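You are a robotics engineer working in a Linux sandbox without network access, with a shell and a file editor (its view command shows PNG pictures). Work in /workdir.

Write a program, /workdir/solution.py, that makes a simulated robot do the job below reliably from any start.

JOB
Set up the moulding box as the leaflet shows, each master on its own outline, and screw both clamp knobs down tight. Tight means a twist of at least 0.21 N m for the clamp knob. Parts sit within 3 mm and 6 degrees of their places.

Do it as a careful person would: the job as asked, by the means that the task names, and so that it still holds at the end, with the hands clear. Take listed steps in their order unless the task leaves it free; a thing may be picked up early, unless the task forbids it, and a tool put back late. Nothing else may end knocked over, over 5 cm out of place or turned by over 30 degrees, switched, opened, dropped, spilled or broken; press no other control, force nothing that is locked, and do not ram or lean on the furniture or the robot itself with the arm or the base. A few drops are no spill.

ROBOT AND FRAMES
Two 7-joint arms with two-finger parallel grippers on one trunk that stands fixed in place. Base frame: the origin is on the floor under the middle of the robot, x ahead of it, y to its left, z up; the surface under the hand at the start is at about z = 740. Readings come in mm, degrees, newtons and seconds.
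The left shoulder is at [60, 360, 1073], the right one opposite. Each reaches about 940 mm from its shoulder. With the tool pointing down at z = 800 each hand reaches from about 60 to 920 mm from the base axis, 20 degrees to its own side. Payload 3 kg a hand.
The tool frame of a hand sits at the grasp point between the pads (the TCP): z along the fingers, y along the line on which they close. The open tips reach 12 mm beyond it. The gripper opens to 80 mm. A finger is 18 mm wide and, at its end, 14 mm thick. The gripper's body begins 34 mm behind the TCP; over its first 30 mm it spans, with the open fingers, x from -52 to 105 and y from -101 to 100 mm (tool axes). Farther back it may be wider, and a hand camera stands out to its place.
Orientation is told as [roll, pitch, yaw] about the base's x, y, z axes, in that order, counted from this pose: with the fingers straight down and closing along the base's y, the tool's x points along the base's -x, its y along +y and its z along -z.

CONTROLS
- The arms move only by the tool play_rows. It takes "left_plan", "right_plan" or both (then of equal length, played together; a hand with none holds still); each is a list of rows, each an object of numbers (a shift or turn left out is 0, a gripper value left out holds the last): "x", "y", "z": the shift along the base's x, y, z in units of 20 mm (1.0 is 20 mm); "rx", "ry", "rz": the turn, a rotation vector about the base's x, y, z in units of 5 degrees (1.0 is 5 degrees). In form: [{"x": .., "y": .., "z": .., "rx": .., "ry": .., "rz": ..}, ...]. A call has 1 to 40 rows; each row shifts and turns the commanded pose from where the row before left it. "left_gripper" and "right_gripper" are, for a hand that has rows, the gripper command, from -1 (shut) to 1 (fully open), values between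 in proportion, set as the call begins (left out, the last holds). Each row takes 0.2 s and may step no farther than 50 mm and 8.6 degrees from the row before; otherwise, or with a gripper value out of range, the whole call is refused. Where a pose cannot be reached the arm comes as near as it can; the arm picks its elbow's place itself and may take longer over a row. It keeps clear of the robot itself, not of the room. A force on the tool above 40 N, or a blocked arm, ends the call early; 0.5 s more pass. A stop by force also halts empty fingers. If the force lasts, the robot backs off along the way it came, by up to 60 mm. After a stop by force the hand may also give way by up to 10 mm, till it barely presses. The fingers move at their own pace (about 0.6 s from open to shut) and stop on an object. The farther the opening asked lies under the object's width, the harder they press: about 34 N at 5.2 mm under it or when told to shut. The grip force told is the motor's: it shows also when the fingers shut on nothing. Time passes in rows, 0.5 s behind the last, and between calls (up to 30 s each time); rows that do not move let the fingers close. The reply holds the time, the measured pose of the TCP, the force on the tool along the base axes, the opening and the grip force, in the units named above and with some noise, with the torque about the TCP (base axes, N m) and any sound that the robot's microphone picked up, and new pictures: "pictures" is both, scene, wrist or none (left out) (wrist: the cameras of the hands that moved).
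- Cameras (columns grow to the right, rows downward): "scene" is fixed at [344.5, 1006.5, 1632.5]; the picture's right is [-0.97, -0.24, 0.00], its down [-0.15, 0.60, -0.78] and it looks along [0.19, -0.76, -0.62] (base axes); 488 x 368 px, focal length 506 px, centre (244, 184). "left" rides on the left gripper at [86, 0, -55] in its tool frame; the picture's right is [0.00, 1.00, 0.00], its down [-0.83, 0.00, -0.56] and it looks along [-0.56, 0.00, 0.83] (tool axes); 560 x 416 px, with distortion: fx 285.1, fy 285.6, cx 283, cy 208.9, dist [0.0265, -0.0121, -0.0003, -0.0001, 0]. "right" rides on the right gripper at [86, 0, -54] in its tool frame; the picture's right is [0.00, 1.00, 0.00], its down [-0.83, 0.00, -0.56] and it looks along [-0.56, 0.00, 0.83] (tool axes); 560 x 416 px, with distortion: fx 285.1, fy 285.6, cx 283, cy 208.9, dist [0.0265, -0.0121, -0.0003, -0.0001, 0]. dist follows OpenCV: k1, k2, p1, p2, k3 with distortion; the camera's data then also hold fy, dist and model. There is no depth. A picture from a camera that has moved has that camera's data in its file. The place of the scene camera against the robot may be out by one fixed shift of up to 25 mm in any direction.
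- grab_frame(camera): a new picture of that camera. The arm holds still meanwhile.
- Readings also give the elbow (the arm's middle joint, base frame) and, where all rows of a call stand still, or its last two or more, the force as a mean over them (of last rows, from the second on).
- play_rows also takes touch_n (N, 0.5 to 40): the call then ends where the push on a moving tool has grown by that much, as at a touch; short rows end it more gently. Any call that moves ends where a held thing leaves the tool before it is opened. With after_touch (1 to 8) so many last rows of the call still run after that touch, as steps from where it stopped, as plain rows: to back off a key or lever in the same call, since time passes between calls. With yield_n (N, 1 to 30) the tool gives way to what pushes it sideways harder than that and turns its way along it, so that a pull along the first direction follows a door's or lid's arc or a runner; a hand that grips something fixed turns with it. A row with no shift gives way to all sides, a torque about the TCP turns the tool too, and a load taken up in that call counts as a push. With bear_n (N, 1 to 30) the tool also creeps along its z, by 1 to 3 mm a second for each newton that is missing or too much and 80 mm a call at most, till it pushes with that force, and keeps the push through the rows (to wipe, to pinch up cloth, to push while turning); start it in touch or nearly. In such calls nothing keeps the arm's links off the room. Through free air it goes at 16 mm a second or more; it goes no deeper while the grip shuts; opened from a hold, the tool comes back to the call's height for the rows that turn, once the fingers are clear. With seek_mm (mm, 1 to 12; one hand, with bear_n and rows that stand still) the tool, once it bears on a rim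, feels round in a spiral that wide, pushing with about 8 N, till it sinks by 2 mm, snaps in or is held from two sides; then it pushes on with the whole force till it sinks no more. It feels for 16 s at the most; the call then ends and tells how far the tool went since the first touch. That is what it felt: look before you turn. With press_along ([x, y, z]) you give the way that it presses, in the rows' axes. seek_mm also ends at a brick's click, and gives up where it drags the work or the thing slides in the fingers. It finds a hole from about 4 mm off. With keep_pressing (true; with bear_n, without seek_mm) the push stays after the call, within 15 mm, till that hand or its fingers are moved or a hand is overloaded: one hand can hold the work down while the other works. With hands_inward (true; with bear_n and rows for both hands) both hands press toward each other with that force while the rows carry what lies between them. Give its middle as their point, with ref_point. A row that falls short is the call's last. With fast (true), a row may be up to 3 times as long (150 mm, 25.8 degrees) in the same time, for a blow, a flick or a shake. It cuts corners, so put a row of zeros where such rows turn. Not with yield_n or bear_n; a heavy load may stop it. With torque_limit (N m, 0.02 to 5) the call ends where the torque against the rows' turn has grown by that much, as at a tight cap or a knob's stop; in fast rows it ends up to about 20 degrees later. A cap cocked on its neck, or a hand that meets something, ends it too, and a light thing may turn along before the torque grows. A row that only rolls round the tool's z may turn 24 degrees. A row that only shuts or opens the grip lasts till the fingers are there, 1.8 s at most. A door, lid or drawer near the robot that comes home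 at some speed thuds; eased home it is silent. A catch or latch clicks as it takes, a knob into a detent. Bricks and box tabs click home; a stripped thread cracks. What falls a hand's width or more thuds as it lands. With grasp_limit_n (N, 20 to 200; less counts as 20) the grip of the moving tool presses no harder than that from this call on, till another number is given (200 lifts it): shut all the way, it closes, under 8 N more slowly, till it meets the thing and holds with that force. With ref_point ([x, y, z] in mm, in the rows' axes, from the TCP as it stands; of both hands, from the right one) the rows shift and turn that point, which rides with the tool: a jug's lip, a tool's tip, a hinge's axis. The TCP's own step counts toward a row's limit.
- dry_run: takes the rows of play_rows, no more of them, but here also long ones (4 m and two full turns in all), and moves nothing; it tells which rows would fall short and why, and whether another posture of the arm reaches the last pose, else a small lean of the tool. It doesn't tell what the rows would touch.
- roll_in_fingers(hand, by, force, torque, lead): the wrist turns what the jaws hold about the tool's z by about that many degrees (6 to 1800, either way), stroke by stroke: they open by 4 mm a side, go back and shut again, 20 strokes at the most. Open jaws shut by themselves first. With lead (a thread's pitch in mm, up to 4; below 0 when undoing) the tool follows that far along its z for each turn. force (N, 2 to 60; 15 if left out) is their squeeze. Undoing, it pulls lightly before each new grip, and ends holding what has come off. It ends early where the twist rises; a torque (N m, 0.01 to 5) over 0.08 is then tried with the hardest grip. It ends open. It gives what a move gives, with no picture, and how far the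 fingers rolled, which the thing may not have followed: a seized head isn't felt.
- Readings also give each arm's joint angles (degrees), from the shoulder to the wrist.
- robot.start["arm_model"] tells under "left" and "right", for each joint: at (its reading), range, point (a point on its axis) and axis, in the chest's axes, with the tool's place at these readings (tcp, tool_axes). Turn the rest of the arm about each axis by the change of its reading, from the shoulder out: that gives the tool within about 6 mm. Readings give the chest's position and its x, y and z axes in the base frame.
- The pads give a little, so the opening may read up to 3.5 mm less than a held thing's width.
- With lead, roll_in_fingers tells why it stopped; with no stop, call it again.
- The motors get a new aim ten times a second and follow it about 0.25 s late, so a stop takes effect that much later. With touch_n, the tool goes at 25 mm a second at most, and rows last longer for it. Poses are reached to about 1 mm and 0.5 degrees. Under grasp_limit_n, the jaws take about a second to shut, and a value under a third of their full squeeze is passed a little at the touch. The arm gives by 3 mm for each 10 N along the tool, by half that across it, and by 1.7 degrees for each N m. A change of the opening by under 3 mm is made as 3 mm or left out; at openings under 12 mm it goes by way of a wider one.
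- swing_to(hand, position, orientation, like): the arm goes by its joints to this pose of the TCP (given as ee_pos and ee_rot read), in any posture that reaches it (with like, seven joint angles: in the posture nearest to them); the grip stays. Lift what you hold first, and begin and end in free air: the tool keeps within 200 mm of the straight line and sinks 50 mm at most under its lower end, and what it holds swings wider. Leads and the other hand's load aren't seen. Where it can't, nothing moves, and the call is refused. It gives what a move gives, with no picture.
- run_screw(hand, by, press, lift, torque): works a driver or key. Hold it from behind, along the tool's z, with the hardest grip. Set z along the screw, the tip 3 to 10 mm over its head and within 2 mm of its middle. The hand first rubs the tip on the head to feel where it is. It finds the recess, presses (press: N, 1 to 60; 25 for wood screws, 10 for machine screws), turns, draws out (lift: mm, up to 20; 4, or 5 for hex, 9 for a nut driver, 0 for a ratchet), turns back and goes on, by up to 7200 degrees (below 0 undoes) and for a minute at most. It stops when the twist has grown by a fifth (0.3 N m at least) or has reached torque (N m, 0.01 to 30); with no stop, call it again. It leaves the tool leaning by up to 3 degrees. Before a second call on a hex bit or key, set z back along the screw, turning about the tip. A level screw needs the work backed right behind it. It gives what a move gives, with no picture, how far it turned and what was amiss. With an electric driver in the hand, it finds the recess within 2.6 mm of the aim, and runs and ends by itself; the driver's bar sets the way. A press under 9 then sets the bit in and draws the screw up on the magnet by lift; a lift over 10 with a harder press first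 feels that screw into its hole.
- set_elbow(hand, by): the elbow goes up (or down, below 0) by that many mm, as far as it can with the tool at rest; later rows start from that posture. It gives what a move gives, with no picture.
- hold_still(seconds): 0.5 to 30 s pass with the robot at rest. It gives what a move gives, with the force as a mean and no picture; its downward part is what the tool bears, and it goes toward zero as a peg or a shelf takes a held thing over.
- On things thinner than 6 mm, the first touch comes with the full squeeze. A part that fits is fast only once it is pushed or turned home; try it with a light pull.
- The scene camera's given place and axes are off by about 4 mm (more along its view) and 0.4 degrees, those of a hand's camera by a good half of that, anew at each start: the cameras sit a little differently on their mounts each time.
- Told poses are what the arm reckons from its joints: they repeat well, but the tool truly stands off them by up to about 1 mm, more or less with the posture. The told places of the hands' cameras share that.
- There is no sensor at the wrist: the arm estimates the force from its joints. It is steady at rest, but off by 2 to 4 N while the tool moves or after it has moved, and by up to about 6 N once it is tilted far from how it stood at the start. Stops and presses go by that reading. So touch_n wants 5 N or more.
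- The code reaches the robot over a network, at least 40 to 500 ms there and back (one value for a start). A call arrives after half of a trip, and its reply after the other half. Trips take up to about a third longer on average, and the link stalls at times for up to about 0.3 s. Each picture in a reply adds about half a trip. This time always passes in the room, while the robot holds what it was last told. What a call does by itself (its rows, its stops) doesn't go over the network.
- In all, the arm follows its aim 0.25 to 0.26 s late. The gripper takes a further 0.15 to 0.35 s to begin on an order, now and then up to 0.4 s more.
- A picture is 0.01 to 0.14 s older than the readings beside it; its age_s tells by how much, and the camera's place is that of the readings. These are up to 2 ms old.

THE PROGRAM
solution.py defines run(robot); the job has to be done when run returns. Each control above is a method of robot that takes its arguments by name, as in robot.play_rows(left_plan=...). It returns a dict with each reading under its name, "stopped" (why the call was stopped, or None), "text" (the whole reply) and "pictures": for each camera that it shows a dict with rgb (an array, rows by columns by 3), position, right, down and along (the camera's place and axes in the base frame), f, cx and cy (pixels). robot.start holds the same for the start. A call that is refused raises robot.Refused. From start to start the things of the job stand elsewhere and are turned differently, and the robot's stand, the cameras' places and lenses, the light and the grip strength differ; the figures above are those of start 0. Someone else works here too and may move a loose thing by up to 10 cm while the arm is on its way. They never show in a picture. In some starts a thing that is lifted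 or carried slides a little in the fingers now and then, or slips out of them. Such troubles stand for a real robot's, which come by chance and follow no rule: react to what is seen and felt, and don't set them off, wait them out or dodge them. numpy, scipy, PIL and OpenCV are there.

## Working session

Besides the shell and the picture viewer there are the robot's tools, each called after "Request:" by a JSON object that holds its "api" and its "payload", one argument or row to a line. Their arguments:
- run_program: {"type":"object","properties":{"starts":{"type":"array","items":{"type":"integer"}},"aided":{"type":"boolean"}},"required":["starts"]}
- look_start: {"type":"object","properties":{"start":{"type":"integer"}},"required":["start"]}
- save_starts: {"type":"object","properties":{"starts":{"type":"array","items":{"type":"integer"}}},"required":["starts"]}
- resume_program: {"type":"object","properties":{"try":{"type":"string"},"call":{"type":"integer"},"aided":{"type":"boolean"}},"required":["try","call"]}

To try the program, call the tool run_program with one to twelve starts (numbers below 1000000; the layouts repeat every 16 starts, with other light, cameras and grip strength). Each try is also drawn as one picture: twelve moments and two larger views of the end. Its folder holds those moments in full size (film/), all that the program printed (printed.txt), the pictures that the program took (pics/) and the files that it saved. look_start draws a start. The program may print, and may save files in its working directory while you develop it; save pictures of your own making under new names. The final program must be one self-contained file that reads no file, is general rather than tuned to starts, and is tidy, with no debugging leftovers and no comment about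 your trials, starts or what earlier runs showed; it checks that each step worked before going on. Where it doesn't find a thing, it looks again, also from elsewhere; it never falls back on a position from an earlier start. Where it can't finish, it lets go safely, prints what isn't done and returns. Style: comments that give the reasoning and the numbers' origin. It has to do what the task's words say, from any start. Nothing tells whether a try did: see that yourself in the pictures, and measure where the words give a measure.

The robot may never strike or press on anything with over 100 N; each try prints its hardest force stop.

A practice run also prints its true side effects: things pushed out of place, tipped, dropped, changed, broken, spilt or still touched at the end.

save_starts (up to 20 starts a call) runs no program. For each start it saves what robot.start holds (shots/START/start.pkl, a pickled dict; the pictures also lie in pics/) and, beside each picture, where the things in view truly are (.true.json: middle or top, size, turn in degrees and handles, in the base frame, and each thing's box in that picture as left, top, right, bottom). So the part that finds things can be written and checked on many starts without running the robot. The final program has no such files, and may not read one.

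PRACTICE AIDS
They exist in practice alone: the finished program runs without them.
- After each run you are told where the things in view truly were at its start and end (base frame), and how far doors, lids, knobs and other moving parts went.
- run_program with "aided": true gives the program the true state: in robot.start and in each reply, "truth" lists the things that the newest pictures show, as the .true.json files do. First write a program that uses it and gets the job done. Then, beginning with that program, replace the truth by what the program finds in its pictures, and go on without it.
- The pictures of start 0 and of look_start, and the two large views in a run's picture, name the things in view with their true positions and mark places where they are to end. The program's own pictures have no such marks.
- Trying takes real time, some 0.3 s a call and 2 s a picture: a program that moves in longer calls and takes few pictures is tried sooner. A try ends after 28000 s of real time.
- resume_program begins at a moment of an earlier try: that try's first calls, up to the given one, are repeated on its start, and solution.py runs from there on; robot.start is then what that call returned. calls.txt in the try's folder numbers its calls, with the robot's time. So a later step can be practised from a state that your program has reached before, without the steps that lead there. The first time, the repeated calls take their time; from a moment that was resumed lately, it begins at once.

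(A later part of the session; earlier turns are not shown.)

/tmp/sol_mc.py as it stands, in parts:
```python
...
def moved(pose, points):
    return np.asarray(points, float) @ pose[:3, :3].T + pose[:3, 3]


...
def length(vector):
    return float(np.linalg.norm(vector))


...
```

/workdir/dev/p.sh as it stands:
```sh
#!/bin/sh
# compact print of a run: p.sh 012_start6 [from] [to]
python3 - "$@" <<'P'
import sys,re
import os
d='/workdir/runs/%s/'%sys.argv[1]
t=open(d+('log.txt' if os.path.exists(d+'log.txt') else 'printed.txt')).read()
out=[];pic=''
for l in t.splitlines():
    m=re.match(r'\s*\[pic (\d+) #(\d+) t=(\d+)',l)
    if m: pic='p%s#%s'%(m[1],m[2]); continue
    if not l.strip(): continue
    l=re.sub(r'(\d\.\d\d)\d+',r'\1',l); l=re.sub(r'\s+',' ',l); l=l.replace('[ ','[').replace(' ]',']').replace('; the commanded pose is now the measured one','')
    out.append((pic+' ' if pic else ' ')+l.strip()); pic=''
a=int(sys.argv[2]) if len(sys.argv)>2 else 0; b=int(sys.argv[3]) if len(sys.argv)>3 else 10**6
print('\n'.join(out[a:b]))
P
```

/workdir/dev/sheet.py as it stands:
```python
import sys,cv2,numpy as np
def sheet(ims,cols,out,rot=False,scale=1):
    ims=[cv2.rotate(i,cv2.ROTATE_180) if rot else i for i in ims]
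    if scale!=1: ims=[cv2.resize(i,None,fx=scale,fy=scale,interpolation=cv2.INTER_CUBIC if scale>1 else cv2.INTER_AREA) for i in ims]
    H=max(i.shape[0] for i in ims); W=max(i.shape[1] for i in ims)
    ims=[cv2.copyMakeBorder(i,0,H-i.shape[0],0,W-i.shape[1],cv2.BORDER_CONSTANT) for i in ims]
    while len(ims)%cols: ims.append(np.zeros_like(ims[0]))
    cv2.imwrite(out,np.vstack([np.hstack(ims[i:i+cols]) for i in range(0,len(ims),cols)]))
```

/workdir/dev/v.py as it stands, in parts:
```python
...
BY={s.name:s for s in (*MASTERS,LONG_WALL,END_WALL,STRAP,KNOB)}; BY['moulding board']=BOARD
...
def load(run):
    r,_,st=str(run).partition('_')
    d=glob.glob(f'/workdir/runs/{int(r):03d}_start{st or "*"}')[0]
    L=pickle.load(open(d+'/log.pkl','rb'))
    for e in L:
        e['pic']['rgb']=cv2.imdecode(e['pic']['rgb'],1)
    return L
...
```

```bash
cd /workdir/dev; ./p.sh 023_start318 | cut -c1-170 | sed -n 40,175p; cat t12.py
```

```text
p18#71 take frog master left cost 8.2 lean 0 [1.9 -0.5 -0.] [0. -0. 1.] [0.79 0.7 338.2]
 width 37.6 for 38.5 42.0 [0.6 0.3 0.8]
p19#76 firm [-0.4 0. -1.3] [0.2 -0.1 1.9] [0.75 0.75 267.1] 37.6
 slid [-0.2 0. -1.5] [0.6 -0.1 2.2] [0.78 0.77 267.61] 37.6
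 board [2.46 -0.8 -0.69] [0. 0. 0.46] [0.83 0.66 2772.35]
p20#79 firm [-0.4 -0.1 -1.3] [0.2 -0.2 2.] [0.77 0.71 270.45] 37.6
 slid [-0.2 -0. -1.5] [0.5 -0.2 2.3] [0.77 0.72 267.71] 37.6
 board [0.47 0.58 0.95] [0.01 0. -0.19] [0.8 0.61 2537.45]
 stopped [-0.08 0.75 0.47] high -0.2
p21#85 board [-0.15 0.18 -0.39] [-0. -0. -0.01] [0.85 0.65 2958.79]
 placed frog master [0.07 -0.86 -0.72] [-0. -0.5 1.8] [0.85 0.84 341.16]
p22#89 take long wall left cost 2.5 lean 0 [-0.3 0.2 -0.] [0. 0. -0.2] [0.89 0.71 808.94]
 width 10.1 for 10.0 42.0 [-0.2 0.1 0.4]
 Trouble: the long wall slipped out of the fingers.
p25#100 guess long wall [690. 298. 762.] tilt 0 [0.94 0.85 1850.36]
 guess long wall [728. 48. 855.] tilt 130 [0.29 0.15 362.96]
 guess long wall [716. 72. 762.] tilt 0 [0.29 0.14 539.66]
p28#107 [690.4 297.7 762.] tilt 0 [0.95 0.87 1795.47] 0.87
 [690.4 297.7 762.] tilt 0 [0.95 0.87 1795.97] 0.87
 [690.4 297.7 762.] tilt 0 [0.95 0.87 1795.99] 0.87
 examined long wall [690.4 297.7 762.] tilt 0 -78 [0.95 0.87 1795.99] support 0.0
p31#115 placed butterfly master [-0.67 0.14 0.72] [-0.1 0.3 -1.1] [0.94 0.93 642.65]
 placed heart master [-0.51 -0.13 0.76] [-0.4 0.4 -0.1] [0.92 0.9 636.77]
 placed frog master [0.33 -0.23 0.12] [-0.9 0.4 1.7] [0.93 0.93 602.74]
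p32#118 take long wall left cost 2.5 lean 0 [0.4 0.2 0.] [-0. 0. -0.] [0.92 0.76 823.19]
 width 10.1 for 10.0 41.9 [0.3 -0.2 0.1]
p33#124 firm [0.1 0. 0.7] [0. -0.2 -0.2] [0.6 0.16 611.62] 10.1
 slid [1.1 -0.3 -7.9] [-0.5 -1.8 -0.2] [0.73 0.27 624.9] 10.1
 board [-0.21 -0.4 -0.31] [-0. 0. -0.14] [0.87 0.7 2386.95]
p34#126 firm [4.6 0.5 0.] [-0. -0.3 -0.] [0.57 0.17 556.12] 10.1
 slid [5.7 0.5 -1.] [0.1 -1.1 -0.] [0.68 0.19 589.16] 10.1
 board [0.34 0.54 0.7] [0. -0. 0.03] [0.8 0.66 2486.5]
 stopped [0.72 0.12 2.7] high 3.4
 RUB 0 [-2.08 -0.88 2.4] high 3.1 stopped in row 5 (left hand): it sank and bears again, or is held from two sides
 RUB 3.5 [-0.98 -4.08 2.5] high 3.2 None
 RUB -7 [-1.38 0.92 2.5] high 3.2 None
 RUB 0 [-6.88 3.92 2.1] high 2.8 None
p35#135 firm [5.9 0.6 -0.3] [-0.1 1.5 -0.2] [0.55 0.22 572.08] 10.1
 slid [8.5 0.5 6.3] [-0.6 6.5 -0.1] [0.56 0.21 621.89] 10.1
 board [-6.11 0.15 0.3] [0. -0. 0.6] [0.81 0.66 2187.49]
p36#137 firm [3.1 0.4 0.2] [-0.1 -0.6 0.1] [0.55 0.14 544.08] 10.1
 slid [6.5 0.4 -0.8] [0.2 -1.5 -0.] [0.71 0.21 564.86] 10.1
 board [0.25 -0.01 -0.55] [-0. 0. 0.09] [0.75 0.62 2562.42]
 stopped [0.34 -0.79 2.59] high 2.9
 RUB 0 [-5.76 0.71 2.09] high 2.4 None
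 RUB 3.5 [-5.76 0.01 1.99] high 2.3 None
 RUB -7 [-6.26 3.61 2.29] high 2.6 None
 RUB 0 [-6.36 1.81 1.89] high 2.2 None
p37#147 board [0.89 -0.45 0.14] [-0. -0. -1.11] [0.34 0.18 2525.17]
 Trouble: the board is no longer where it was.
p40#154 placed long wall [-0.71 5.51 2.58] [0.3 1.5 0.3] [0.93 0.86 1406.51]
 Trouble: the long wall is not in its place.
p43#161 guess long wall [561. -83. 833.] tilt 72 [0.39 0.27 517.21]
p46#170 [559.5 -82.7 845.] tilt 90 [0.21 0. 1652.72] 0.0
 [549.3 -0. 807.4] tilt 18 [0.44 0.25 1802.99] 0.13
 [590.4 -300.4 762.] tilt 0 [0.3 0.16 1112.38] 0.16
 examined long wall [590.4 -300.4 762.] tilt 0 0 [0.3 0.16 1112.38] support 0.0
p53#193 guess long wall [407. -334. 845.] tilt 90 [0.23 0.13 518.92]
p56#202 [472.3 -405.7 745.] tilt 90 [0.16 0.08 1790.23] 0.08
 [474.9 -409.2 865.] tilt 88 [0.26 0.2 2243.86] 0.1
 [498.5 -345.2 762.] tilt 0 [0.35 0.31 1494.6] 0.31
 examined long wall [498.5 -345.2 762.] tilt 0 0 [0.35 0.31 1494.6] support inf
p59#212 placed butterfly master [0.39 0.4 0.42] [-0.1 0. 0.1] [0.89 0.88 637.98]
 placed heart master [0.48 -0.29 0.54] [0. 0.4 0.3] [0.88 0.85 643.26]
 placed frog master [0.57 -0.38 -0.26] [-0.6 0.5 0.3] [0.9 0.9 607.12]
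p60#215 take long wall left cost 2.8 lean 0 [0.1 0.2 0.] [0. 0. -0.] [0.96 0.89 803.04]
 width 10.1 for 10.0 42.5 [0.4 0.5 0.1]
p61#220 firm [-0.1 0. -0.6] [0.3 0.2 0.2] [0.89 0.19 620.61] 10.1
 slid [-0.1 0. -0.8] [0.3 0.1 0.2] [0.89 0.18 625.91] 10.1
 board [0.32 0.22 0.28] [0. 0. 0.02] [0.82 0.67 2057.8]
p62#223 firm [0.3 -0. -0.8] [0.5 1.5 0.1] [0.83 0.21 612.96] 10.1
 slid [0.3 -0. -0.9] [0.5 1.5 0.1] [0.83 0.21 619.09] 10.1
 board [0.02 0.06 -0.08] [-0. 0. -0.02] [0.75 0.63 2652.79]
 Trouble: the long wall did not get over its place.
p63#226 firm [0. -0.2 0.6] [0. 1.2 0.1] [0.7 0.31 617.35] 10.1
 slid [0.1 -0.4 2.8] [0.1 2.6 0.2] [0.8 0.37 610.75] 10.1
 set down long wall [762.4 248.4 760.7] low -2.1 tilt 1
p66#237 placed butterfly master [0.26 0.4 0.61] [0. 0.3 0.1] [0.89 0.88 641.94]
 placed heart master [0.41 -0.35 0.62] [-0.1 0.5 0.3] [0.87 0.84 634.52]
 placed frog master [0.43 -0.32 -0.07] [-0.5 0.4 0.3] [0.91 0.9 602.8]
p67#240 take long wall left cost 2.5 lean 0 [0.3 0.4 -0.] [0. -0. -0.1] [0.87 0.76 804.12]
 width 10.1 for 10.0 42.6 [0.4 -0.1 0.2]
p68#246 firm [0.2 -0. -0.5] [0.1 0.2 0.4] [0.89 0.18 638.24] 10.1
 slid [0.2 -0. -0.7] [0.1 0.2 0.4] [0.89 0.18 628.15] 10.1
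 board [0.19 -0.07 0.05] [-0. 0. 0.06] [0.81 0.66 2105.65]
p69#249 firm [0.7 -0.1 -0.5] [0.4 1.7 0.4] [0.82 0.23 630.77] 10.1
 slid [0.7 -0.1 -0.5] [0.4 1.8 0.4] [0.83 0.23 630.] 10.1
 board [-0.02 0.44 0.16] [-0. 0. -0.04] [0.76 0.62 2557.18]
 Trouble: the long wall did not get over its place.
p70#253 firm [0.4 -0.4 1.5] [-0.2 1.6 0.4] [0.74 0.33 652.65] 10.1
 slid [0.5 -0.5 3.4] [-0.2 2.7 0.5] [0.81 0.36 619.33] 10.1
 set down long wall [761.6 248.5 760.3] low -2.3 tilt 0
p73#265 placed butterfly master [0.26 0.39 0.58] [0. 0.2 0.] [0.89 0.88 634.85]
 placed heart master [0.42 -0.3 0.66] [-0.2 0.3 0.1] [0.86 0.83 622.05]
 placed frog master [0.42 -0.31 -0.04] [-0.7 0.3 0.] [0.91 0.9 602.69]
p74#268 take long wall left cost 2.5 lean 0 [0.2 0.4 -0.] [0. 0. -0.] [0.91 0.81 820.79]
 width 10.1 for 10.0 42.2 [-0.8 -0.6 -0.3]
p75#274 firm [0. 0.1 -0.4] [0. 0.2 0.1] [0.88 0.19 654.56] 10.1
 slid [0. 0.1 -0.4] [0. 0.1 0.1] [0.88 0.19 650.05] 10.1
 board [-0.05 0.08 0.48] [-0. 0. -0.08] [0.82 0.68 2215.48]
p76#277 firm [0.5 0.2 -0.9] [-0.1 1.6 0.1] [0.87 0.24 643.54] 10.1
 slid [0.5 0.2 -0.9] [-0.1 1.6 0.1] [0.87 0.24 640.55] 10.1
 board [0.58 -0.08 -0.] [-0. 0. 0.09] [0.76 0.63 2659.15]
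 Trouble: the long wall did not get over its place.
p77#281 firm [0.2 -0.1 1.3] [-0.5 1.8 0.1] [0.74 0.34 659.79] 10.1
 slid [0.4 -0.2 3.2] [-0.8 2.9 0.2] [0.8 0.37 631.25] 10.1
 set down long wall [762.2 248.1 760.4] low -2.0 tilt 0
p80#292 placed butterfly master [0.24 0.46 0.5] [-0.1 0.3 -0.1] [0.91 0.9 645.44]
 placed heart master [0.31 -0.26 0.77] [-0.1 0.5 0.3] [0.86 0.83 641.22]
 placed frog master [0.35 -0.3 0.13] [-0.8 0.3 0.] [0.91 0.9 604.19]
p81#295 take long wall left cost 2.5 lean 0 [0.1 0.4 0.] [0. 0. -0.1] [0.87 0.77 813.74]
 width 10.1 for 10.0 41.9 [0. 0.1 -0.1]
p82#301 firm [0.2 -0. -0.6] [0.2 0.2 0.3] [0.88 0.18 639.98] 10.1
 slid [0.2 -0. -0.8] [0.2 0.1 0.3] [0.88 0.18 641.7] 10.1
 board [0.19 0.14 0.25] [-0. -0. -0.11] [0.79 0.66 2185.47]
p83#304 firm [0.7 -0.1 -0.7] [0.4 1.7 0.3] [0.88 0.23 619.63] 10.1
 slid [0.7 -0.1 -0.7] [0.4 1.7 0.3] [0.88 0.23 617.39] 10.1
 board [-0.01 -0.42 -0.03] [-0. 0. 0.06] [0.75 0.62 2646.15]
 Trouble: the long wall did not get over its place.
p84#308 firm [0.6 -0.4 0.1] [-0.2 2.6 0.4] [0.76 0.31 619.49] 10.1
 slid [0.6 -0.5 0.9] [-0.2 3.1 0.4] [0.77 0.31 617.74] 10.1
 set down long wall [763.6 248.6 759.9] low -2.6 tilt 1
p87#319 placed butterfly master [0.34 0.42 0.57] [-0.1 0.2 0.1] [0.9 0.89 639.46]
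 placed heart master [0.39 -0.31 0.81] [-0.3 0.4 0.4] [0.86 0.83 651.02]
 placed frog master [0.46 -0.31 0.07] [-0.8 0.3 0.2] [0.91 0.9 607.41]
p88#322 take long wall left cost 2.5 lean 0 [-0.8 -0.4 -0.] [0. 0. -0.] [0.86 0.76 798.63]
 width 10.1 for 10.0 42.5 [-0.4 -0. 0.4]
p89#328 firm [0.2 -0. -0.6] [-0. 0.2 0.5] [0.88 0.2 653.11] 10.1
 slid [0.2 -0. -0.8] [-0. 0.1 0.5] [0.88 0.2 654.15] 10.1
 board [0.12 0.5 0.4] [-0. 0. -0.11] [0.81 0.67 2159.86]
p90#331 firm [0.6 -0.1 -0.9] [0.2 1.4 0.5] [0.85 0.24 624.42] 10.1
 slid [0.6 -0.1 -0.9] [0.2 1.4 0.5] [0.86 0.24 622.17] 10.1
 board [0.2 -0.31 -0.43] [-0. 0. 0.09] [0.76 0.62 2580.46]
 Trouble: the long wall did not get over its place.
p91#335 firm [0.4 -0.3 1.2] [-0.5 1.5 0.5] [0.74 0.34 654.6] 10.1
 slid [0.5 -0.4 3.1] [-0.6 2.6 0.6] [0.81 0.39 626.38] 10.1
# overlay sheet: t12.py all|load|none RUN:idx,idx RUN:idx ...
from v import *
import sys
ims=[]
for a in sys.argv[2:]:
  run,ids=a.split(':'); L=load(run)
  for i in map(int,ids.split(',')):
    e=L[i]; v=lview(e)
    items=[(BY[e['load'][0]],e['tool']@e['load'][1])] if e['load'] and sys.argv[1]!='none' else []
    if sys.argv[1]=='all' and e['board'] is not None: items+=[(BY[a],p) for a,p in e['loose']]+[(BOARD,e['board']),(POSTS,e['board'])]+[(BY[a],e['board']@p) for a,p in e['placed']]
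    im=draw(v,items); cv2.putText(im,run+':'+str(i),(5,20),0,.7,(255,0,255),2); ims.append(im)
sheet(ims,3,'/tmp/a.png')
```

```bash
cd /workdir/dev; export OMP_NUM_THREADS=1; python3 t12.py all 23_318:33,34,35,36,37,38; cat v.py; cat t28.py
```

```text
import sys,pickle,json,time; sys.path.insert(0,'/workdir'); sys.path.insert(0,'/workdir/dev')
from solution import *
from sheet import sheet
def told(p):
    u,_,v=np.linalg.svd(np.array([p['right'],p['down'],p['along']]).T); T=np.eye(4); T[:3,:3]=u@v; T[:3,3]=p['position']; return T
DOWN_=np.diag([-1.,1,-1,1])
def mkview(p,ee=None,w=80,fix=np.eye(4)):
    if ee is None: ee=p['ee']
    T=np.eye(4); T[:3,3]=ee[0]; T[:3,:3]=ee[1]
    return View(p,told(p)@fix,T,w,[])
def startviews(s):
    d=pickle.load(open(f'/workdir/shots/{s}/start.pkl','rb'))
    return [mkview(d['pictures'][h],(d[h+'_ee_pos'],(turn(*d[h+'_ee_rot'])@DOWN_)[:3,:3])) for h in('left','right')]
def truth(s):
    T={}
    for c in ['scene','left','right']:
        for t in json.load(open(f'/workdir/shots/{s}/pics/000_{c}.true.json'))['things']: T[(t['name'],tuple(t['centre']))]=t
    return list(T.values())
BY={s.name:s for s in (*MASTERS,LONG_WALL,END_WALL,STRAP,KNOB)}; BY['moulding board']=BOARD
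def true_pose(t):
    s=BY[t['name']]; return shift(*t['centre'][:2],t['foot_top_z'][0])@turn(z=t['yaw'])@shift(*-s.middle[:2])
def draw(view,items,scale=1,crop=None,clear=None):
    im=cv2.resize(view.image.astype(np.uint8)[:,:,::-1],None,fx=scale,fy=scale,interpolation=cv2.INTER_CUBIC)
    if clear is not None: im[cv2.resize(clear,None,fx=scale,fy=scale)<.5]//=2
    for shape,pose in items:
        pts=contour(view,shape,pose)[0]
        pts=np.vstack([pts]+[m[0] for m in shape.marks])
        for u in (view.pixels(moved(pose,pts))+.5)*scale:
            if 0<=u[0]<im.shape[1] and 0<=u[1]<im.shape[0]: im[int(u[1]),int(u[0])]=(0,255,0)
    if crop is not None:
        c=((view.pixels(crop[0])+.5)*scale).astype(int); w=int(crop[1]*scale); im=cv2.copyMakeBorder(im,w,w,w,w,0); c=np.clip(c,0,[im.shape[1]-2*w,im.shape[0]-2*w]); im=im[c[1]:c[1]+2*w,c[0]:c[0]+2*w]
    return im
def show(T): return '[%.1f %.1f %.1f] rpy [%.1f %.1f %.1f]'%(*T[:3,3],*Rotation.from_matrix(T[:3,:3]).as_euler('xyz',degrees=True))
import glob
def load(run):
    r,_,st=str(run).partition('_')
    d=glob.glob(f'/workdir/runs/{int(r):03d}_start{st or "*"}')[0]
    L=pickle.load(open(d+'/log.pkl','rb'))
    for e in L:
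        e['pic']['rgb']=cv2.imdecode(e['pic']['rgb'],1)
    return L
def lview(e,fix=None):
    cam=e['camera'] if fix is None else e['camera']@invert(e['fix'])@fix
    return View(e['pic'],cam,e['tool'],e['opening'])
def ltruth(L):
    T={}
    for e in L:
        tr=e['truth']
        if tr is None: continue
        for t in tr: T[(t['name'],tuple(t['centre']))]=t
    return list(T.values())
class FakeRobot:
    def __init__(s,n): s.start=pickle.load(open(f'/workdir/shots/{n}/start.pkl','rb'))
    class Refused(Exception): pass
def ljob(e,n):
    j=Job(FakeRobot(n)); j.board=e['board']; j.leaflet=e['leaflet']
    j.loose=[Thing(BY[a],p) for a,p in e['loose']]
    for a,p in e['placed']:
        st=min((st for st in j.seats if st.shape is BY[a]),key=lambda st:length(st.pose[:3,3]-p[:3,3])); st.filled=True; st.pose=p
    return j
def lthings(e,load_=True):
    th=[Thing(BY[a],p) for a,p in e['loose']]
    if e['board'] is not None: th+=[Thing(BOARD,e['board']),Thing(POSTS,e['board'])]+[Thing(BY[a],e['board']@p) for a,p in e['placed']]
    if load_ and e['load']: th+=[Thing(BY[e['load'][0]],e['tool']@e['load'][1])]
    return th
def lview(e,fix=None):
    cam=e['camera'] if fix is None else e['camera']@invert(e['fix'])@fix
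    return View(e['pic'],cam,e['tool'],e['opening'],lthings(e)+([Thing(LEAFLET,e['leaflet'])] if e['leaflet'] is not None else []))
# take / load / sits on a log
from v import *
np.set_printoptions(suppress=True,linewidth=200,legacy="1.25")
for run in sys.argv[1:]:
  L=load(run); n=int(run.split('_')[1]); prev=set()
  for i,e in enumerate(L):
    j=ljob(e,n); v=lview(e); arm=j.arms[e['hand']=='right']
    if e['by'] in('lower_into','set_down'):
        arm.load=Thing(BY[e['load'][0]],e['load'][1]); print(i,e['load'][0]); j.look_at_load(arm,v)
    if e['by']=='put_in':
        j.look_at_board(v)
        for s in j.seats:
            if s.filled and j.seats.index(s) not in prev: print(i,end=' '); j.sits([v],s); prev.add(j.seats.index(s))
    if e['by']=='take' and not e['load']:
        t=min(j.loose,key=lambda t:length(t.middle-v.tool[:3,3]))
        f=fit([v],t,j.kit(but=t),reaches=(10,6,4,3,2,2)); g=[fit([v],Thing(t.shape,shift(x,y)@t.pose),j.kit(but=t),reaches=(10,6,4,3,2,2)) for x,y in((35,0),(0,35),(-35,0),(0,-35))]
        print(i,'take',t.shape.name,np.round(f[1:],2),'off',[(round(a.sharp,2),round(a.score,2)) for a in g])
```

View /tmp/a.png

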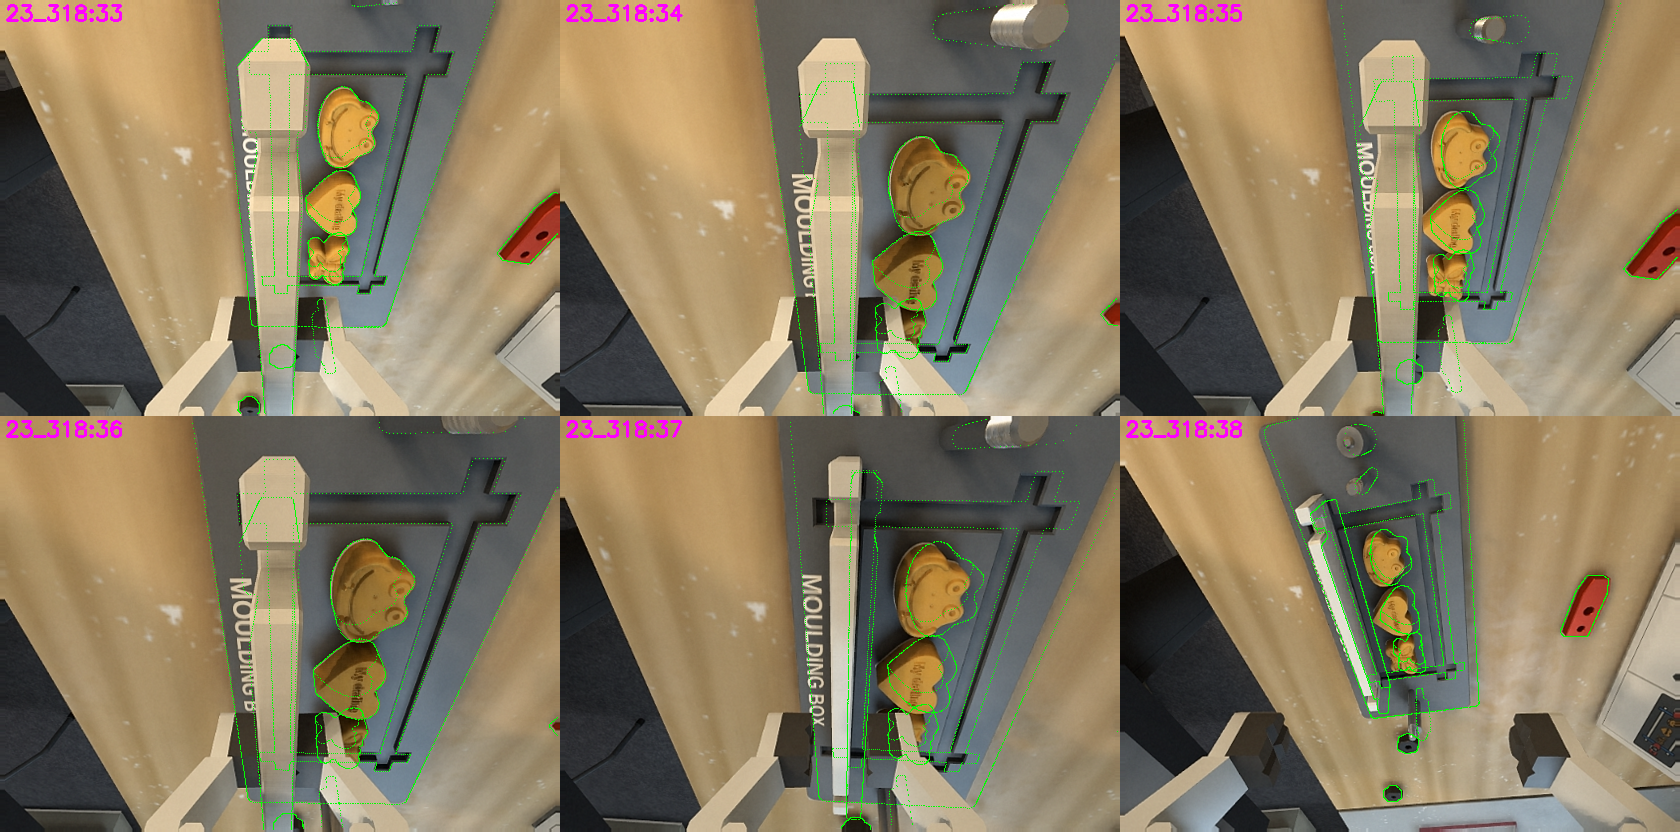

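```bash
cd /workdir/dev; cat t37.py; cat tail.py; ls ../runs | awk -F_ '{print $1}' | uniq -c; grep -h "slid" ../runs/02[23]_*/log.txt | wc -l
```

```text
# cache of the second looks with their truth, then errors of load and board in tool axes
import os
from v import *
import re,io,contextlib,os
import solution
np.set_printoptions(suppress=True,precision=1,linewidth=200)
def cases():
  if os.path.exists('/tmp/cases.pkl'): return pickle.load(open('/tmp/cases.pkl','rb'))
  C=[]
  for run in "13_96 13_97 13_98 13_99 13_100 13_101 13_103 13_104 13_109 13_111".split():
    L=load(run); n=int(run.split('_')[1]); d=glob.glob('/workdir/runs/%03d_start%d'%(int(run.split('_')[0]),n))[0]
    txt=open(d+'/replies.txt').read().split('\n#'); calls=[]
    for c in txt:
        m=re.search(r'(\w+)_ee_pos: (\[.*?\]) \| \w+_ee_rot: (\[.*?\])',c)
        calls.append((c.split('\n')[0], m and shift(*eval(m[2]))@turn(*eval(m[3]))@DOWN))
    num={int(m[1]):int(m[2]) for m in re.finditer(r'\[pic (\d+) #(\d+)',open(d+('/log.txt' if os.path.exists(d+'/log.txt') else '/printed.txt')).read())}
    for i in range(len(L)-3):
        if [e['by'] for e in L[i:i+4]]!=['take','lower_into','lower_into','put_in']: continue
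        if n==100 and i>26: continue
        G=[c[1] for c in calls[num[i]:num[i+1]] if "gripper': -1.0" in c[0]][0]
        C.append((n,i,L[i:i+4],G))
  pickle.dump(C,open('/tmp/cases.pkl','wb')); return C
def tr(e,name,near):
    t=min((t for t in e['truth'] if t['name']==name),key=lambda t:length(np.array(t['centre'])-near)); return np.array(t['centre'])
solution.STILL_THERE=0.2
exec(os.environ.get('SET',''),solution.__dict__)
def one(case):
    n,i,E,G=case; e=E[0]; j=ljob(e,n%16); j.table=rectangle(350,1014,-470,716); shape=BY[E[1]['load'][0]]; arm=j.arms[e['hand']=='right']
    th=min((t for t in j.loose if t.shape is shape),key=lambda t:length(t.middle-G[:3,3])); j.loose.remove(th)
    th.pose=upright(th.pose); j.board=upright(j.board)
    for s in j.seats: s.checked=True
    with contextlib.redirect_stdout(io.StringIO()):
        f=j.find_again([lview(e)],th); held=invert(G)@f.pose
        held=shift(y=(E[1]['load'][1]-held)[1,3])@held; arm.load=Thing(shape,held)
        v=lview(E[2]); h,slid=j.look_at_load(arm,v); j.look_at_board(v)
    R=turn(z=heading(v.tool))[:3,:3].T*[[1],[-1],[-1]]; m=moved(v.tool@h,shape.middle)
    e0=(turn(z=heading(G))[:3,:3].T*[[1],[-1],[-1]])@(moved(f.pose,shape.middle)-tr(e,shape.name,th.middle))
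    el=R@(m-tr(E[2],shape.name,m)); eb=R@(j.board[:3,3]-tr(E[2],'moulding board',j.board[:3,3]))
    return (shape.name if shape in WALLS else shape.name.split()[1]),n,np.r_[e0[:2],el[:2],eb[:2],(el-eb)[:2]],slid
if __name__=='__main__':
    from multiprocessing import Pool
    res={}
    for k,n,e,s in Pool(2).map(one,[c for c in cases() if not sys.argv[1:] or any(a in c[2][1]['load'][0] for a in sys.argv[1:])]): res.setdefault(k,[]).append((n,e,s))
    print('take, load, board, load-board')
    for k,v in res.items():
        E=np.array([a[1] for a in v]); print('%-10s'%k,len(v),'mean',E.mean(0),'std',E.std(0),'slid',sum(a[2] for a in v))
        print('      ',' '.join('%d%s%s'%(n,'S'*s,e[2:6]) for n,e,s in v if length(e[6:])>1.6))
def run(robot):
    import pickle, time, traceback
    np.set_printoptions(suppress=True, linewidth=200, legacy="1.25")
    log = []
    import sys as _sys
    _out = _sys.stdout; _sys.stdout = open("log.txt", "w", buffering=1)
    plain = Arm.view
    def view(self, things):
        v = plain(self, things)
        picture = self.link.readings["pictures"][self.hand]
        import sys
        entry = dict(picture); entry["rgb"] = cv2.imencode(".png", picture["rgb"])[1]
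        log.append(dict(pic=entry, hand=self.hand, camera=v.camera, tool=v.tool, opening=self.opening, fix=self.fix, by=sys._getframe(1).f_code.co_name,
                        load=self.load and (self.load.shape.name, self.load.pose.copy()), board=job.board, leaflet=job.leaflet, t=self.link.readings["t"],
                        placed=[(t.shape.name, t.pose) for t in job.seats if t.filled], loose=[(t.shape.name, t.pose) for t in job.loose], truth=self.link.readings.get("truth")))
        print("      [pic %d #%d t=%.0f]" % (len(log) - 1, count[0], self.link.readings["t"]))
        return v
    Arm.view = view
    calls = open("replies.txt", "w")
    plain_call = Link.call
    count = [0]
    def call(self, control, **arguments):
        count[0] += 1
        brief = {k: (len(v) if k.endswith("_plan") else v) for k, v in arguments.items()}
        calls.write(f"#{count[0]} {control} {brief}\n"); calls.flush()
        reply = plain_call(self, control, **arguments)
        if control != "grab_frame":
            h = arguments.get("hand") or ("left" if "left_plan" in arguments else "right")
            o = "right" if h == "left" else "left"
            calls.write("    " + " | ".join(l for l in reply["text"].splitlines() if not l.startswith((o + "_", "chest", "truth")) and "elbow" not in l)[:900] + "\n"); calls.flush()
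        return reply
    Link.call = call
    job = Job(robot)
    t0 = time.time()
    try:
        job.do()
    finally:
        pickle.dump(log, open("log.pkl", "wb"))
        print("real %.0f cpu %.0f" % (time.time() - t0, time.process_time()))
        _sys.stdout.close(); _sys.stdout = _out
        print("undone", len(job.undone()), "troubles", open("log.txt").read().count("Trouble"))
      1 002
      1 003
      1 004
      1 005
      1 006
      1 008
      1 009
      1 010
      2 011
      4 012
     12 013
     12 014
     12 015
     12 016
     12 017
      1 018
     12 019
     12 020
     12 021
     12 022
     12 023
556
```

```bash
cd /workdir/dev; export OMP_NUM_THREADS=1; cat > t65.py <<'E'
# episodes with a held part: true slide (tool axes) against what the log's fits said; caches the interesting ones
from v import *
import re,os
np.set_printoptions(suppress=True,precision=1,linewidth=200)
EP=[]
for d in sorted(glob.glob('/workdir/runs/01[679]_*')+glob.glob('/workdir/runs/02*_*')):
    if not os.path.exists(d+'/log.pkl'): continue
    L=pickle.load(open(d+'/log.pkl','rb')); n=int(d.split('start')[1]); r=int(os.path.basename(d)[:3])
    txt=open(d+('/log.txt' if os.path.exists(d+'/log.txt') else '/printed.txt')).read()
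    blocks={int(b.split()[0]):b for b in txt.split('[pic ')[1:]}
    ep=None
    for i,e in enumerate(L):
        if e['by']=='take' or not e['load']: ep=None
        if e['load'] and e['by'] in('lower_into','set_down') and e['truth']:
            if ep is None: ep=dict(run=r,n=n,taken=e['load'][1],pics=[]); EP.append(ep)
            sh=BY[e['load'][0]]; m=moved(e['tool']@ep['taken'],sh.middle)
            c=[t for t in e['truth'] if t['name']==sh.name]
            if not c: continue
            t=min(c,key=lambda t:length(np.array(t['centre'])-m))
            err=e['tool'][:3,:3].T@(np.array(t['centre'])-m)
            f=re.findall(r'(firm|slid) \[(.*?)\] \[(.*?)\] \[(.*?)\]',blocks.get(i,''))
            if len(f)<2: continue
            f=[[np.array(x.split(),float) for x in g[1:]] for g in f[:2]]
            ep['pics'].append(dict(i=i,e=e,err=err,t=t,firm=f[0],slid=f[1]))
keep=[]
for ep in EP:
    P=ep['pics']
    ep['odd']=any(p['slid'][2][0]>p['firm'][2][0]+0.07 or length(p['err'])>4 for p in P)
    if ep['odd']:
        for p in P[:4]: print(ep['run'],ep['n'],p['i'],p['e']['load'][0][:10],p['e']['by'][:5],'true',p['err'],'tilt',p['t'].get('tilt'),'| firm',p['firm'][0],'%.2f'%p['firm'][2][0],'| slid',p['slid'][0],p['slid'][1],'%.2f'%p['slid'][2][0],'*'*bool(p['slid'][2][0]>=p['firm'][2][0]+.12))
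print(len(EP),sum(e['odd'] for e in EP))
rng=np.random.default_rng(0)
pickle.dump([e for e in EP if e['pics'] and (e['odd'] or rng.random()<.1)],open('/tmp/eps.pkl','wb'))
E
python3 t65.py | cut -c1-190 > /tmp/t65.txt; tail -1 /tmp/t65.txt; wc -l /tmp/t65.txt; grep -v "^2[01] " /tmp/t65.txt | head -120
```

```text
972 51
100 /tmp/t65.txt
16 236 27 long wall lower true [-0.1  0.5  0.3] tilt 0 | firm [0.1 0.3 0.4] 0.68 | slid [-0.3  0.1  3.3] [-0.3  0.3  0.3] 0.82 *
16 236 28 long wall lower true [ 0.6  0.4 -0.6] tilt 1 | firm [0.1 0.1 0.1] 0.81 | slid [ 0.3  0.2 -3.7] [ 0.2 -0.1 -0. ] 0.77 
16 238 11 butterfly  lower true [-1.5  1.4 -0.4] tilt 1 | firm [-2.   1.4 -0.1] 0.76 | slid [-0.9  1.4 -1. ] [-0.6  2.   5.4] 0.84 
16 238 12 butterfly  lower true [-1.2  0.6 -0.3] tilt 1 | firm [-1.8  1.2 -0.6] 0.85 | slid [-0.4  1.2 -1.7] [-0.5  2.3  6.6] 0.85 
16 238 43 clamp stra set_d true [1.7 0.2 5.5] tilt 7 | firm [4.5 1.1 1.1] 0.71 | slid [1.5 0.1 5.1] [-0.2  7.9  0.1] 0.95 *
16 239 40 end wall lower true [-0.6 -0.4 -0.3] tilt 0 | firm [-0.4  0.2  0.7] 0.84 | slid [-0.8  0.1  1.6] [0.7 0.7 0.1] 0.88 
16 239 41 end wall lower true [-0.7  0.3  0.3] tilt 1 | firm [-0.3  0.2  0.3] 0.80 | slid [-1.8  0.3  3.3] [-0.2  0.6 -0.2] 0.89 
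16 240 44 long wall lower true [ 0.8 -0.2  0.5] tilt 0 | firm [ 0.3 -0.1 -0.2] 0.67 | slid [-0.3 -0.6  4.5] [-0.2  0.7  0.1] 0.85 *
16 240 45 long wall lower true [ 1.1 -0.2  0.3] tilt 1 | firm [-0.1  0.7 -0.2] 0.86 | slid [-0.1  0.7 -0.2] [-0.1  0.3 -0.4] 0.86 
16 241 30 long wall lower true [0.3 0.2 0.6] tilt 0 | firm [ 0.2  0.7 -0.2] 0.73 | slid [-0.2  0.2  4.1] [-0.6  0.7 -0.3] 0.81 
16 241 31 long wall lower true [ 0.   0.2 -0.2] tilt 0 | firm [-0.7  0.6  0.7] 0.79 | slid [-0.2  0.2  3.7] [-0.5  0.6 -0.3] 0.84 
16 242 11 butterfly  lower true [ 1.5 -1.3 -0.5] tilt 0 | firm [ 0.7 -1.1 -0.2] 0.77 | slid [ 2.3 -0.9 -1.6] [-0.   2.7  1.4] 0.85 
16 242 12 butterfly  lower true [ 2.1 -1.6 -0.3] tilt 1 | firm [ 0.7 -1.2 -0.2] 0.78 | slid [ 2.3 -1.1 -1.6] [0.1 2.4 2. ] 0.87 
16 243 35 end wall lower true [-0.3 -0.2 -0.4] tilt 1 | firm [ 0.  -0.4 -0.1] 0.86 | slid [ 0.2 -0.4 -0.6] [ 0.4 -0.8 -0.1] 0.87 
16 243 36 end wall lower true [-0.4 -0.  -0.1] tilt 0 | firm [ 0.2 -0.4 -0.4] 0.79 | slid [ 1.7 -0.3 -0.2] [ 1.1  8.1 -0.4] 0.88 
16 245 37 long wall lower true [0.4 0.2 0. ] tilt 0 | firm [-0.1  0.3 -0.4] 0.75 | slid [-0.1  0.4  0.9] [-0.   0.  -0.2] 0.71 
16 245 38 long wall lower true [0.1 0.3 0.4] tilt 1 | firm [-0.1  0.4 -0.3] 0.72 | slid [-0.4  0.2  3.1] [-0.2  0.5 -0.2] 0.83 
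17 248 23 long wall lower true [-0.5 -0.3 -0. ] tilt 0 | firm [-0.4  0.5 -0.6] 0.78 | slid [-0.4  0.5 -0.8] [ 0.2  0.3 -0.1] 0.78 
17 248 24 long wall lower true [-1.1 -0.1 -0.4] tilt 0 | firm [-0.3  0.2  1.1] 0.73 | slid [-0.9  0.1  3.5] [-0.3  0.7 -0.1] 0.82 
17 248 27 long wall lower true [-0.5  0.2  0. ] tilt 0 | firm [-0.4  0.2  1.7] 0.81 | slid [-0.9  0.1  4.9] [-0.5  1.6  0.4] 0.83 
17 248 28 long wall lower true [ 0.  -0.5  0.6] tilt 0 | firm [-0.3  0.5  1. ] 0.72 | slid [-0.9  0.1  5.2] [-0.4  1.8  0.4] 0.83 
17 253 19 frog maste lower true [-0.4 -0.5 -0.4] tilt 4 | firm [-0.8 -1.2 -0.2] 0.81 | slid [-0.6 -1.2 -0. ] [ 0.8 -5.5 -3.1] 0.88 
17 253 20 frog maste lower true [-0.1 -0.8  0.2] tilt 4 | firm [-1.  -1.2 -0. ] 0.77 | slid [-1.1 -1.2  0.4] [ 0.9 -6.1 -2.8] 0.85 
17 255 39 end wall lower true [ 2.3  0.  -0. ] tilt 0 | firm [ 0.7 -0.5  0.3] 0.81 | slid [ 0.7 -0.5  0.5] [ 0.1  0.3 -0. ] 0.83 
17 255 40 end wall lower true [ 2.3 -0.4 -0.3] tilt 0 | firm [ 0.7 -0.4  0.1] 0.77 | slid [-0.7 -0.5  2.7] [-0.5 -0.4 -0.4] 0.86 
17 256 52 clamp knob set_d true [-3.4  0.6 -2.3] tilt 0 | firm [-0.   1.1 -2.3] 0.91 | slid [ 0.9  1.1 -2.5] [ 0.2  4.2 -0.4] 0.92 
17 257 27 long wall lower true [-1.  -1.1 -0. ] tilt 0 | firm [-0.8 -0.3  1.2] 0.77 | slid [-1.1 -0.6  3.8] [-0.4  1.   0.2] 0.85 
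17 257 28 long wall lower true [-0.5 -0.  -0.2] tilt 0 | firm [-0.6 -0.7 -0.9] 0.78 | slid [-0.6 -0.7 -1.2] [0.2 0.2 0.4] 0.79 
19 260 25 long wall lower true [-0.8  0.9 -0.1] tilt 0 | firm [-0.6  0.   1.7] 0.73 | slid [-0.7 -0.   3.7] [-0.4  0.4  0.2] 0.78 
19 260 26 long wall lower true [-0.7  0.8  0.2] tilt 0 | firm [-0.6  0.1  1.9] 0.70 | slid [-0.7 -0.   3.8] [-0.4  0.5  0.2] 0.79 
19 262 27 long wall lower true [-1.1 -0.5 -0.2] tilt 0 | firm [-0.5 -0.   0.5] 0.73 | slid [-0.9 -0.3  3.7] [-0.   0.5  0.1] 0.82 
19 262 28 long wall lower true [-1.6 -0.7 -0.5] tilt 0 | firm [-0.5 -0.  -0.4] 0.78 | slid [-0.5 -0.  -0.3] [0.5 0.5 0.1] 0.78 
19 263 39 clamp stra lower true [ 0.7  0.3 -0.5] tilt 0 | firm [0.2 0.5 0.2] 0.73 | slid [-1.8  0.3  2.2] [-0.1 -2.1 -0.2] 0.78 
19 263 40 clamp stra lower true [ 0.4  0.8 -0.3] tilt 0 | firm [0.1 0.6 0.2] 0.71 | slid [-2.5  0.4  3. ] [-0.  -2.8  0.1] 0.80 
19 267 41 clamp stra lower true [0.8 0.7 1.9] tilt 0 | firm [ 0.2 -0.2  0.9] 0.69 | slid [-1.7 -0.4 -1.3] [ -0.  -13.8  -0.2] 0.81 *
19 267 42 clamp stra lower true [1.6 1.1 1.3] tilt 13 | firm [ 1.4  0.  -0.1] 0.66 | slid [-0.   0.2  5. ] [-0.1  9.6 -0.4] 0.79 *
19 269 78 long wall lower true [ 0.3 -0.6 -0.2] tilt 0 | firm [ 0.1  0.  -0.5] 0.75 | slid [-0.5  0.1  1.5] [-1.   1.9 -0.6] 0.61 
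19 269 79 long wall lower true [-0.3 -0.5  0.1] tilt 0 | firm [0.1 0.  1.1] 0.71 | slid [-0.4 -0.3  4.1] [-0.4  0.7 -0.3] 0.79 
19 270 36 butterfly  set_d true [ 56.8  -1.2 144.9] tilt 90 | firm [ 1.3 -0.2 -0.2] 0.13 | slid [ 0.1 -0.1 -0.1] [-0.  -0.3  0.2] 0.12 
19 271 15 butterfly  lower true [ 0.3  0.3 -0.1] tilt 0 | firm [-0.3  0.3 -0.3] 0.69 | slid [ 1.8 -0.1 -2. ] [0.  1.4 0.4] 0.76 
19 271 16 butterfly  lower true [-0.3 -0.1 -0.5] tilt 1 | firm [ 0.2  0.3 -0.7] 0.75 | slid [ 2.1 -0.1 -2.2] [0.  1.6 0.3] 0.83 
22 306 15 frog maste lower true [ 2.  -1.1 -0.3] tilt 0 | firm [ 2.  -0.5 -0.9] 0.72 | slid [ 3.1 -0.6 -1.8] [-0.6  1.5  8.9] 0.75 
22 306 16 frog maste lower true [ 2.5 -0.8 -0.2] tilt 0 | firm [ 2.1 -0.7 -0.8] 0.60 | slid [ 3.3 -0.6 -2. ] [-0.3  1.4  8.8] 0.71 
22 310 35 end wall lower true [1.5 0.  1.9] tilt 4 | firm [ 1.7 -0.4  0.1] 0.85 | slid [ 2.1 -0.3  1.4] [-0.3  3.9 -0.1] 0.93 
22 310 36 end wall lower true [ 1.8 -0.2  1.9] tilt 4 | firm [ 1.7  0.1 -0. ] 0.76 | slid [ 2.2 -0.3  1.2] [-0.2  4.1 -0.1] 0.90 *
22 311 27 long wall lower true [-0.4 -0.5  0.5] tilt 0 | firm [ 0.3  0.3 -0.3] 0.71 | slid [-0.  -0.   3.4] [-0.5  0.6 -0.1] 0.82 
22 311 28 long wall lower true [-0.7 -0.9 -0.3] tilt 0 | firm [ 0.3  0.2 -0.5] 0.78 | slid [ 0.2  0.2 -0.7] [-0.1  0.3 -0.1] 0.78 
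22 315 51 clamp stra lower true [0.5 0.2 0.1] tilt 0 | firm [0.8 0.5 0.1] 0.74 | slid [-3.1  0.3  3.8] [ 0.1 -3.5  0.1] 0.79 
22 315 52 clamp stra lower true [ 0.7 -0.1 -0.2] tilt 0 | firm [0.5 0.6 0.4] 0.69 | slid [-3.8  0.3  4.5] [ 0.1 -4.2  0.1] 0.77 
23 317 23 long wall lower true [ 0.1 -0.5  0. ] tilt 0 | firm [-0.2  0.5 -0.6] 0.75 | slid [-0.2  0.5 -0.8] [-0.4  0.2  0. ] 0.75 
23 317 24 long wall lower true [-0.3 -0.9 -0.4] tilt 0 | firm [-0.2  0.5 -0.6] 0.74 | slid [-0.5  0.3  3.5] [-0.7  0.5  0. ] 0.82 
23 318 33 long wall lower true [ 1.2 -0.2 -0.4] tilt 0 | firm [0.1 0.  0.7] 0.60 | slid [ 1.1 -0.3 -7.9] [-0.5 -1.8 -0.2] 0.73 *
23 318 34 long wall lower true [ 0.2 -0.1 -0.2] tilt 2 | firm [4.6 0.5 0. ] 0.57 | slid [ 5.7  0.5 -1. ] [ 0.1 -1.1 -0. ] 0.68 
23 318 35 long wall lower true [ 0.3 -0.2 -0.7] tilt 1 | firm [ 5.9  0.6 -0.3] 0.55 | slid [8.5 0.5 6.3] [-0.6  6.5 -0.1] 0.56 
23 318 36 long wall lower true [ 0.7 -0.6 -1.2] tilt 1 | firm [3.1 0.4 0.2] 0.55 | slid [ 6.5  0.4 -0.8] [ 0.2 -1.5 -0. ] 0.71 *
23 318 61 long wall lower true [ 0.1 -0.7 -0.7] tilt 0 | firm [-0.1  0.  -0.6] 0.89 | slid [-0.1  0.  -0.8] [0.3 0.1 0.2] 0.89 
23 318 62 long wall lower true [ 0.6 -1.  -0.1] tilt 1 | firm [ 0.3 -0.  -0.8] 0.83 | slid [ 0.3 -0.  -0.9] [0.5 1.5 0.1] 0.83 
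23 318 63 long wall set_d true [ 1.1 -1.2 -0.7] tilt 2 | firm [ 0.  -0.2  0.6] 0.70 | slid [ 0.1 -0.4  2.8] [0.1 2.6 0.2] 0.80 
23 319 35 heart mast set_d true [ 4.4  0.1 -2.1] tilt 2 | firm [ 0.7  1.  -0.1] 0.83 | slid [ 1.9  1.  -1.1] [-0.   2.3 -0.6] 0.87 
23 319 63 end wall lower true [1.5 0.4 0.2] tilt 1 | firm [ 0.6 -0.2  0.1] 0.80 | slid [ 0.6 -0.2  0.1] [-0.1 -0.1 -0.3] 0.80 
23 319 64 end wall lower true [ 0.8  0.2 -0. ] tilt 0 | firm [ 0.8 -0.3 -0.2] 0.84 | slid [ 0.7 -0.1  0.7] [-0.2  1.4 -0.3] 0.87 
23 319 65 end wall lower true [1.5 0.2 0.4] tilt 2 | firm [ 1.  -0.4  0.3] 0.70 | slid [-1.8 -0.2  5.9] [ 0.2  1.9 -0.8] 0.86 *
23 319 66 end wall lower true [ 1.8 -0.4  1. ] tilt 0 | firm [ 0.1 -0.1  0. ] 0.75 | slid [ 3.2 -0.  -4.7] [0.1 1.6 0.5] 0.84 
23 319 82 clamp knob lower true [ 2.6  0.8 -0.9] tilt 0 | firm [-0.8 -0.1 -0.1] 0.32 | slid [ 3.3  0.3 -1.8] [-0.  -7.7 -0.1] 0.46 *
23 319 83 clamp knob lower true [3.  1.1 0.2] tilt 8 | firm [-1.7  0.4  0.2] 0.52 | slid [-0.2  0.7 -0.8] [ 0.1  5.7 -0.2] 0.70 *
23 320 57 clamp knob lower true [-0.7 -0.3  4.1] tilt 0 | firm [ 0.8 -0.3  3. ] 0.93 | slid [-0.2 -0.3  3.8] [ 0.1  0.7 -0.1] 0.93 
23 320 58 clamp knob lower true [-0.9 -0.7  4.3] tilt 1 | firm [ 0.5 -0.3  3.2] 0.93 | slid [-0.2 -0.3  3.8] [ 0.1  0.7 -0.1] 0.93 
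23 321 24 long wall lower true [0.5 0.7 0.1] tilt 0 | firm [0.7 0.4 0.7] 0.71 | slid [ 1.8  0.2 -7.9] [ 0.  -2.5 -0.6] 0.66 
23 321 25 long wall lower true [ 0.2  1.  -0.5] tilt 1 | firm [ 0.4  0.6 -0.5] 0.68 | slid [-0.1  0.   4. ] [-0.6  0.6 -0.2] 0.83 *
23 322 11 butterfly  lower true [ 2.4 -0.2 -0.3] tilt 0 | firm [ 0.9 -1.  -0.1] 0.82 | slid [ 2.4 -0.9 -1.4] [0.1 2.4 1.8] 0.90 
23 322 12 butterfly  lower true [ 3.2 -0.1 -0.1] tilt 0 | firm [ 1.  -1.  -0.2] 0.83 | slid [ 2.4 -0.9 -1.4] [0.  2.3 1.9] 0.89 
23 322 27 long wall lower true [ 1.1 -0.6 -0.2] tilt 0 | firm [ 0.3 -0.4  0.4] 0.61 | slid [-0.  -0.5  3.6] [-0.4  0.4  0.1] 0.84 *
23 322 28 long wall lower true [ 0.8 -0.1 -0.5] tilt 0 | firm [ 0. -0.  0.] 0.82 | slid [ 0.3  0.3 -4.1] [ 0.4 -0.2 -0. ] 0.71 
23 325 31 end wall lower true [ 1.6 -0.6  2.4] tilt 4 | firm [1.7 0.  0.6] 0.84 | slid [1.5 0.1 2.2] [0.5 4.1 0.1] 0.92 
23 325 32 end wall lower true [ 1.3 -0.7  2.7] tilt 3 | firm [1.5 0.3 0.5] 0.87 | slid [1.4 0.1 2. ] [0.5 4.2 0.1] 0.93 
972 51
```

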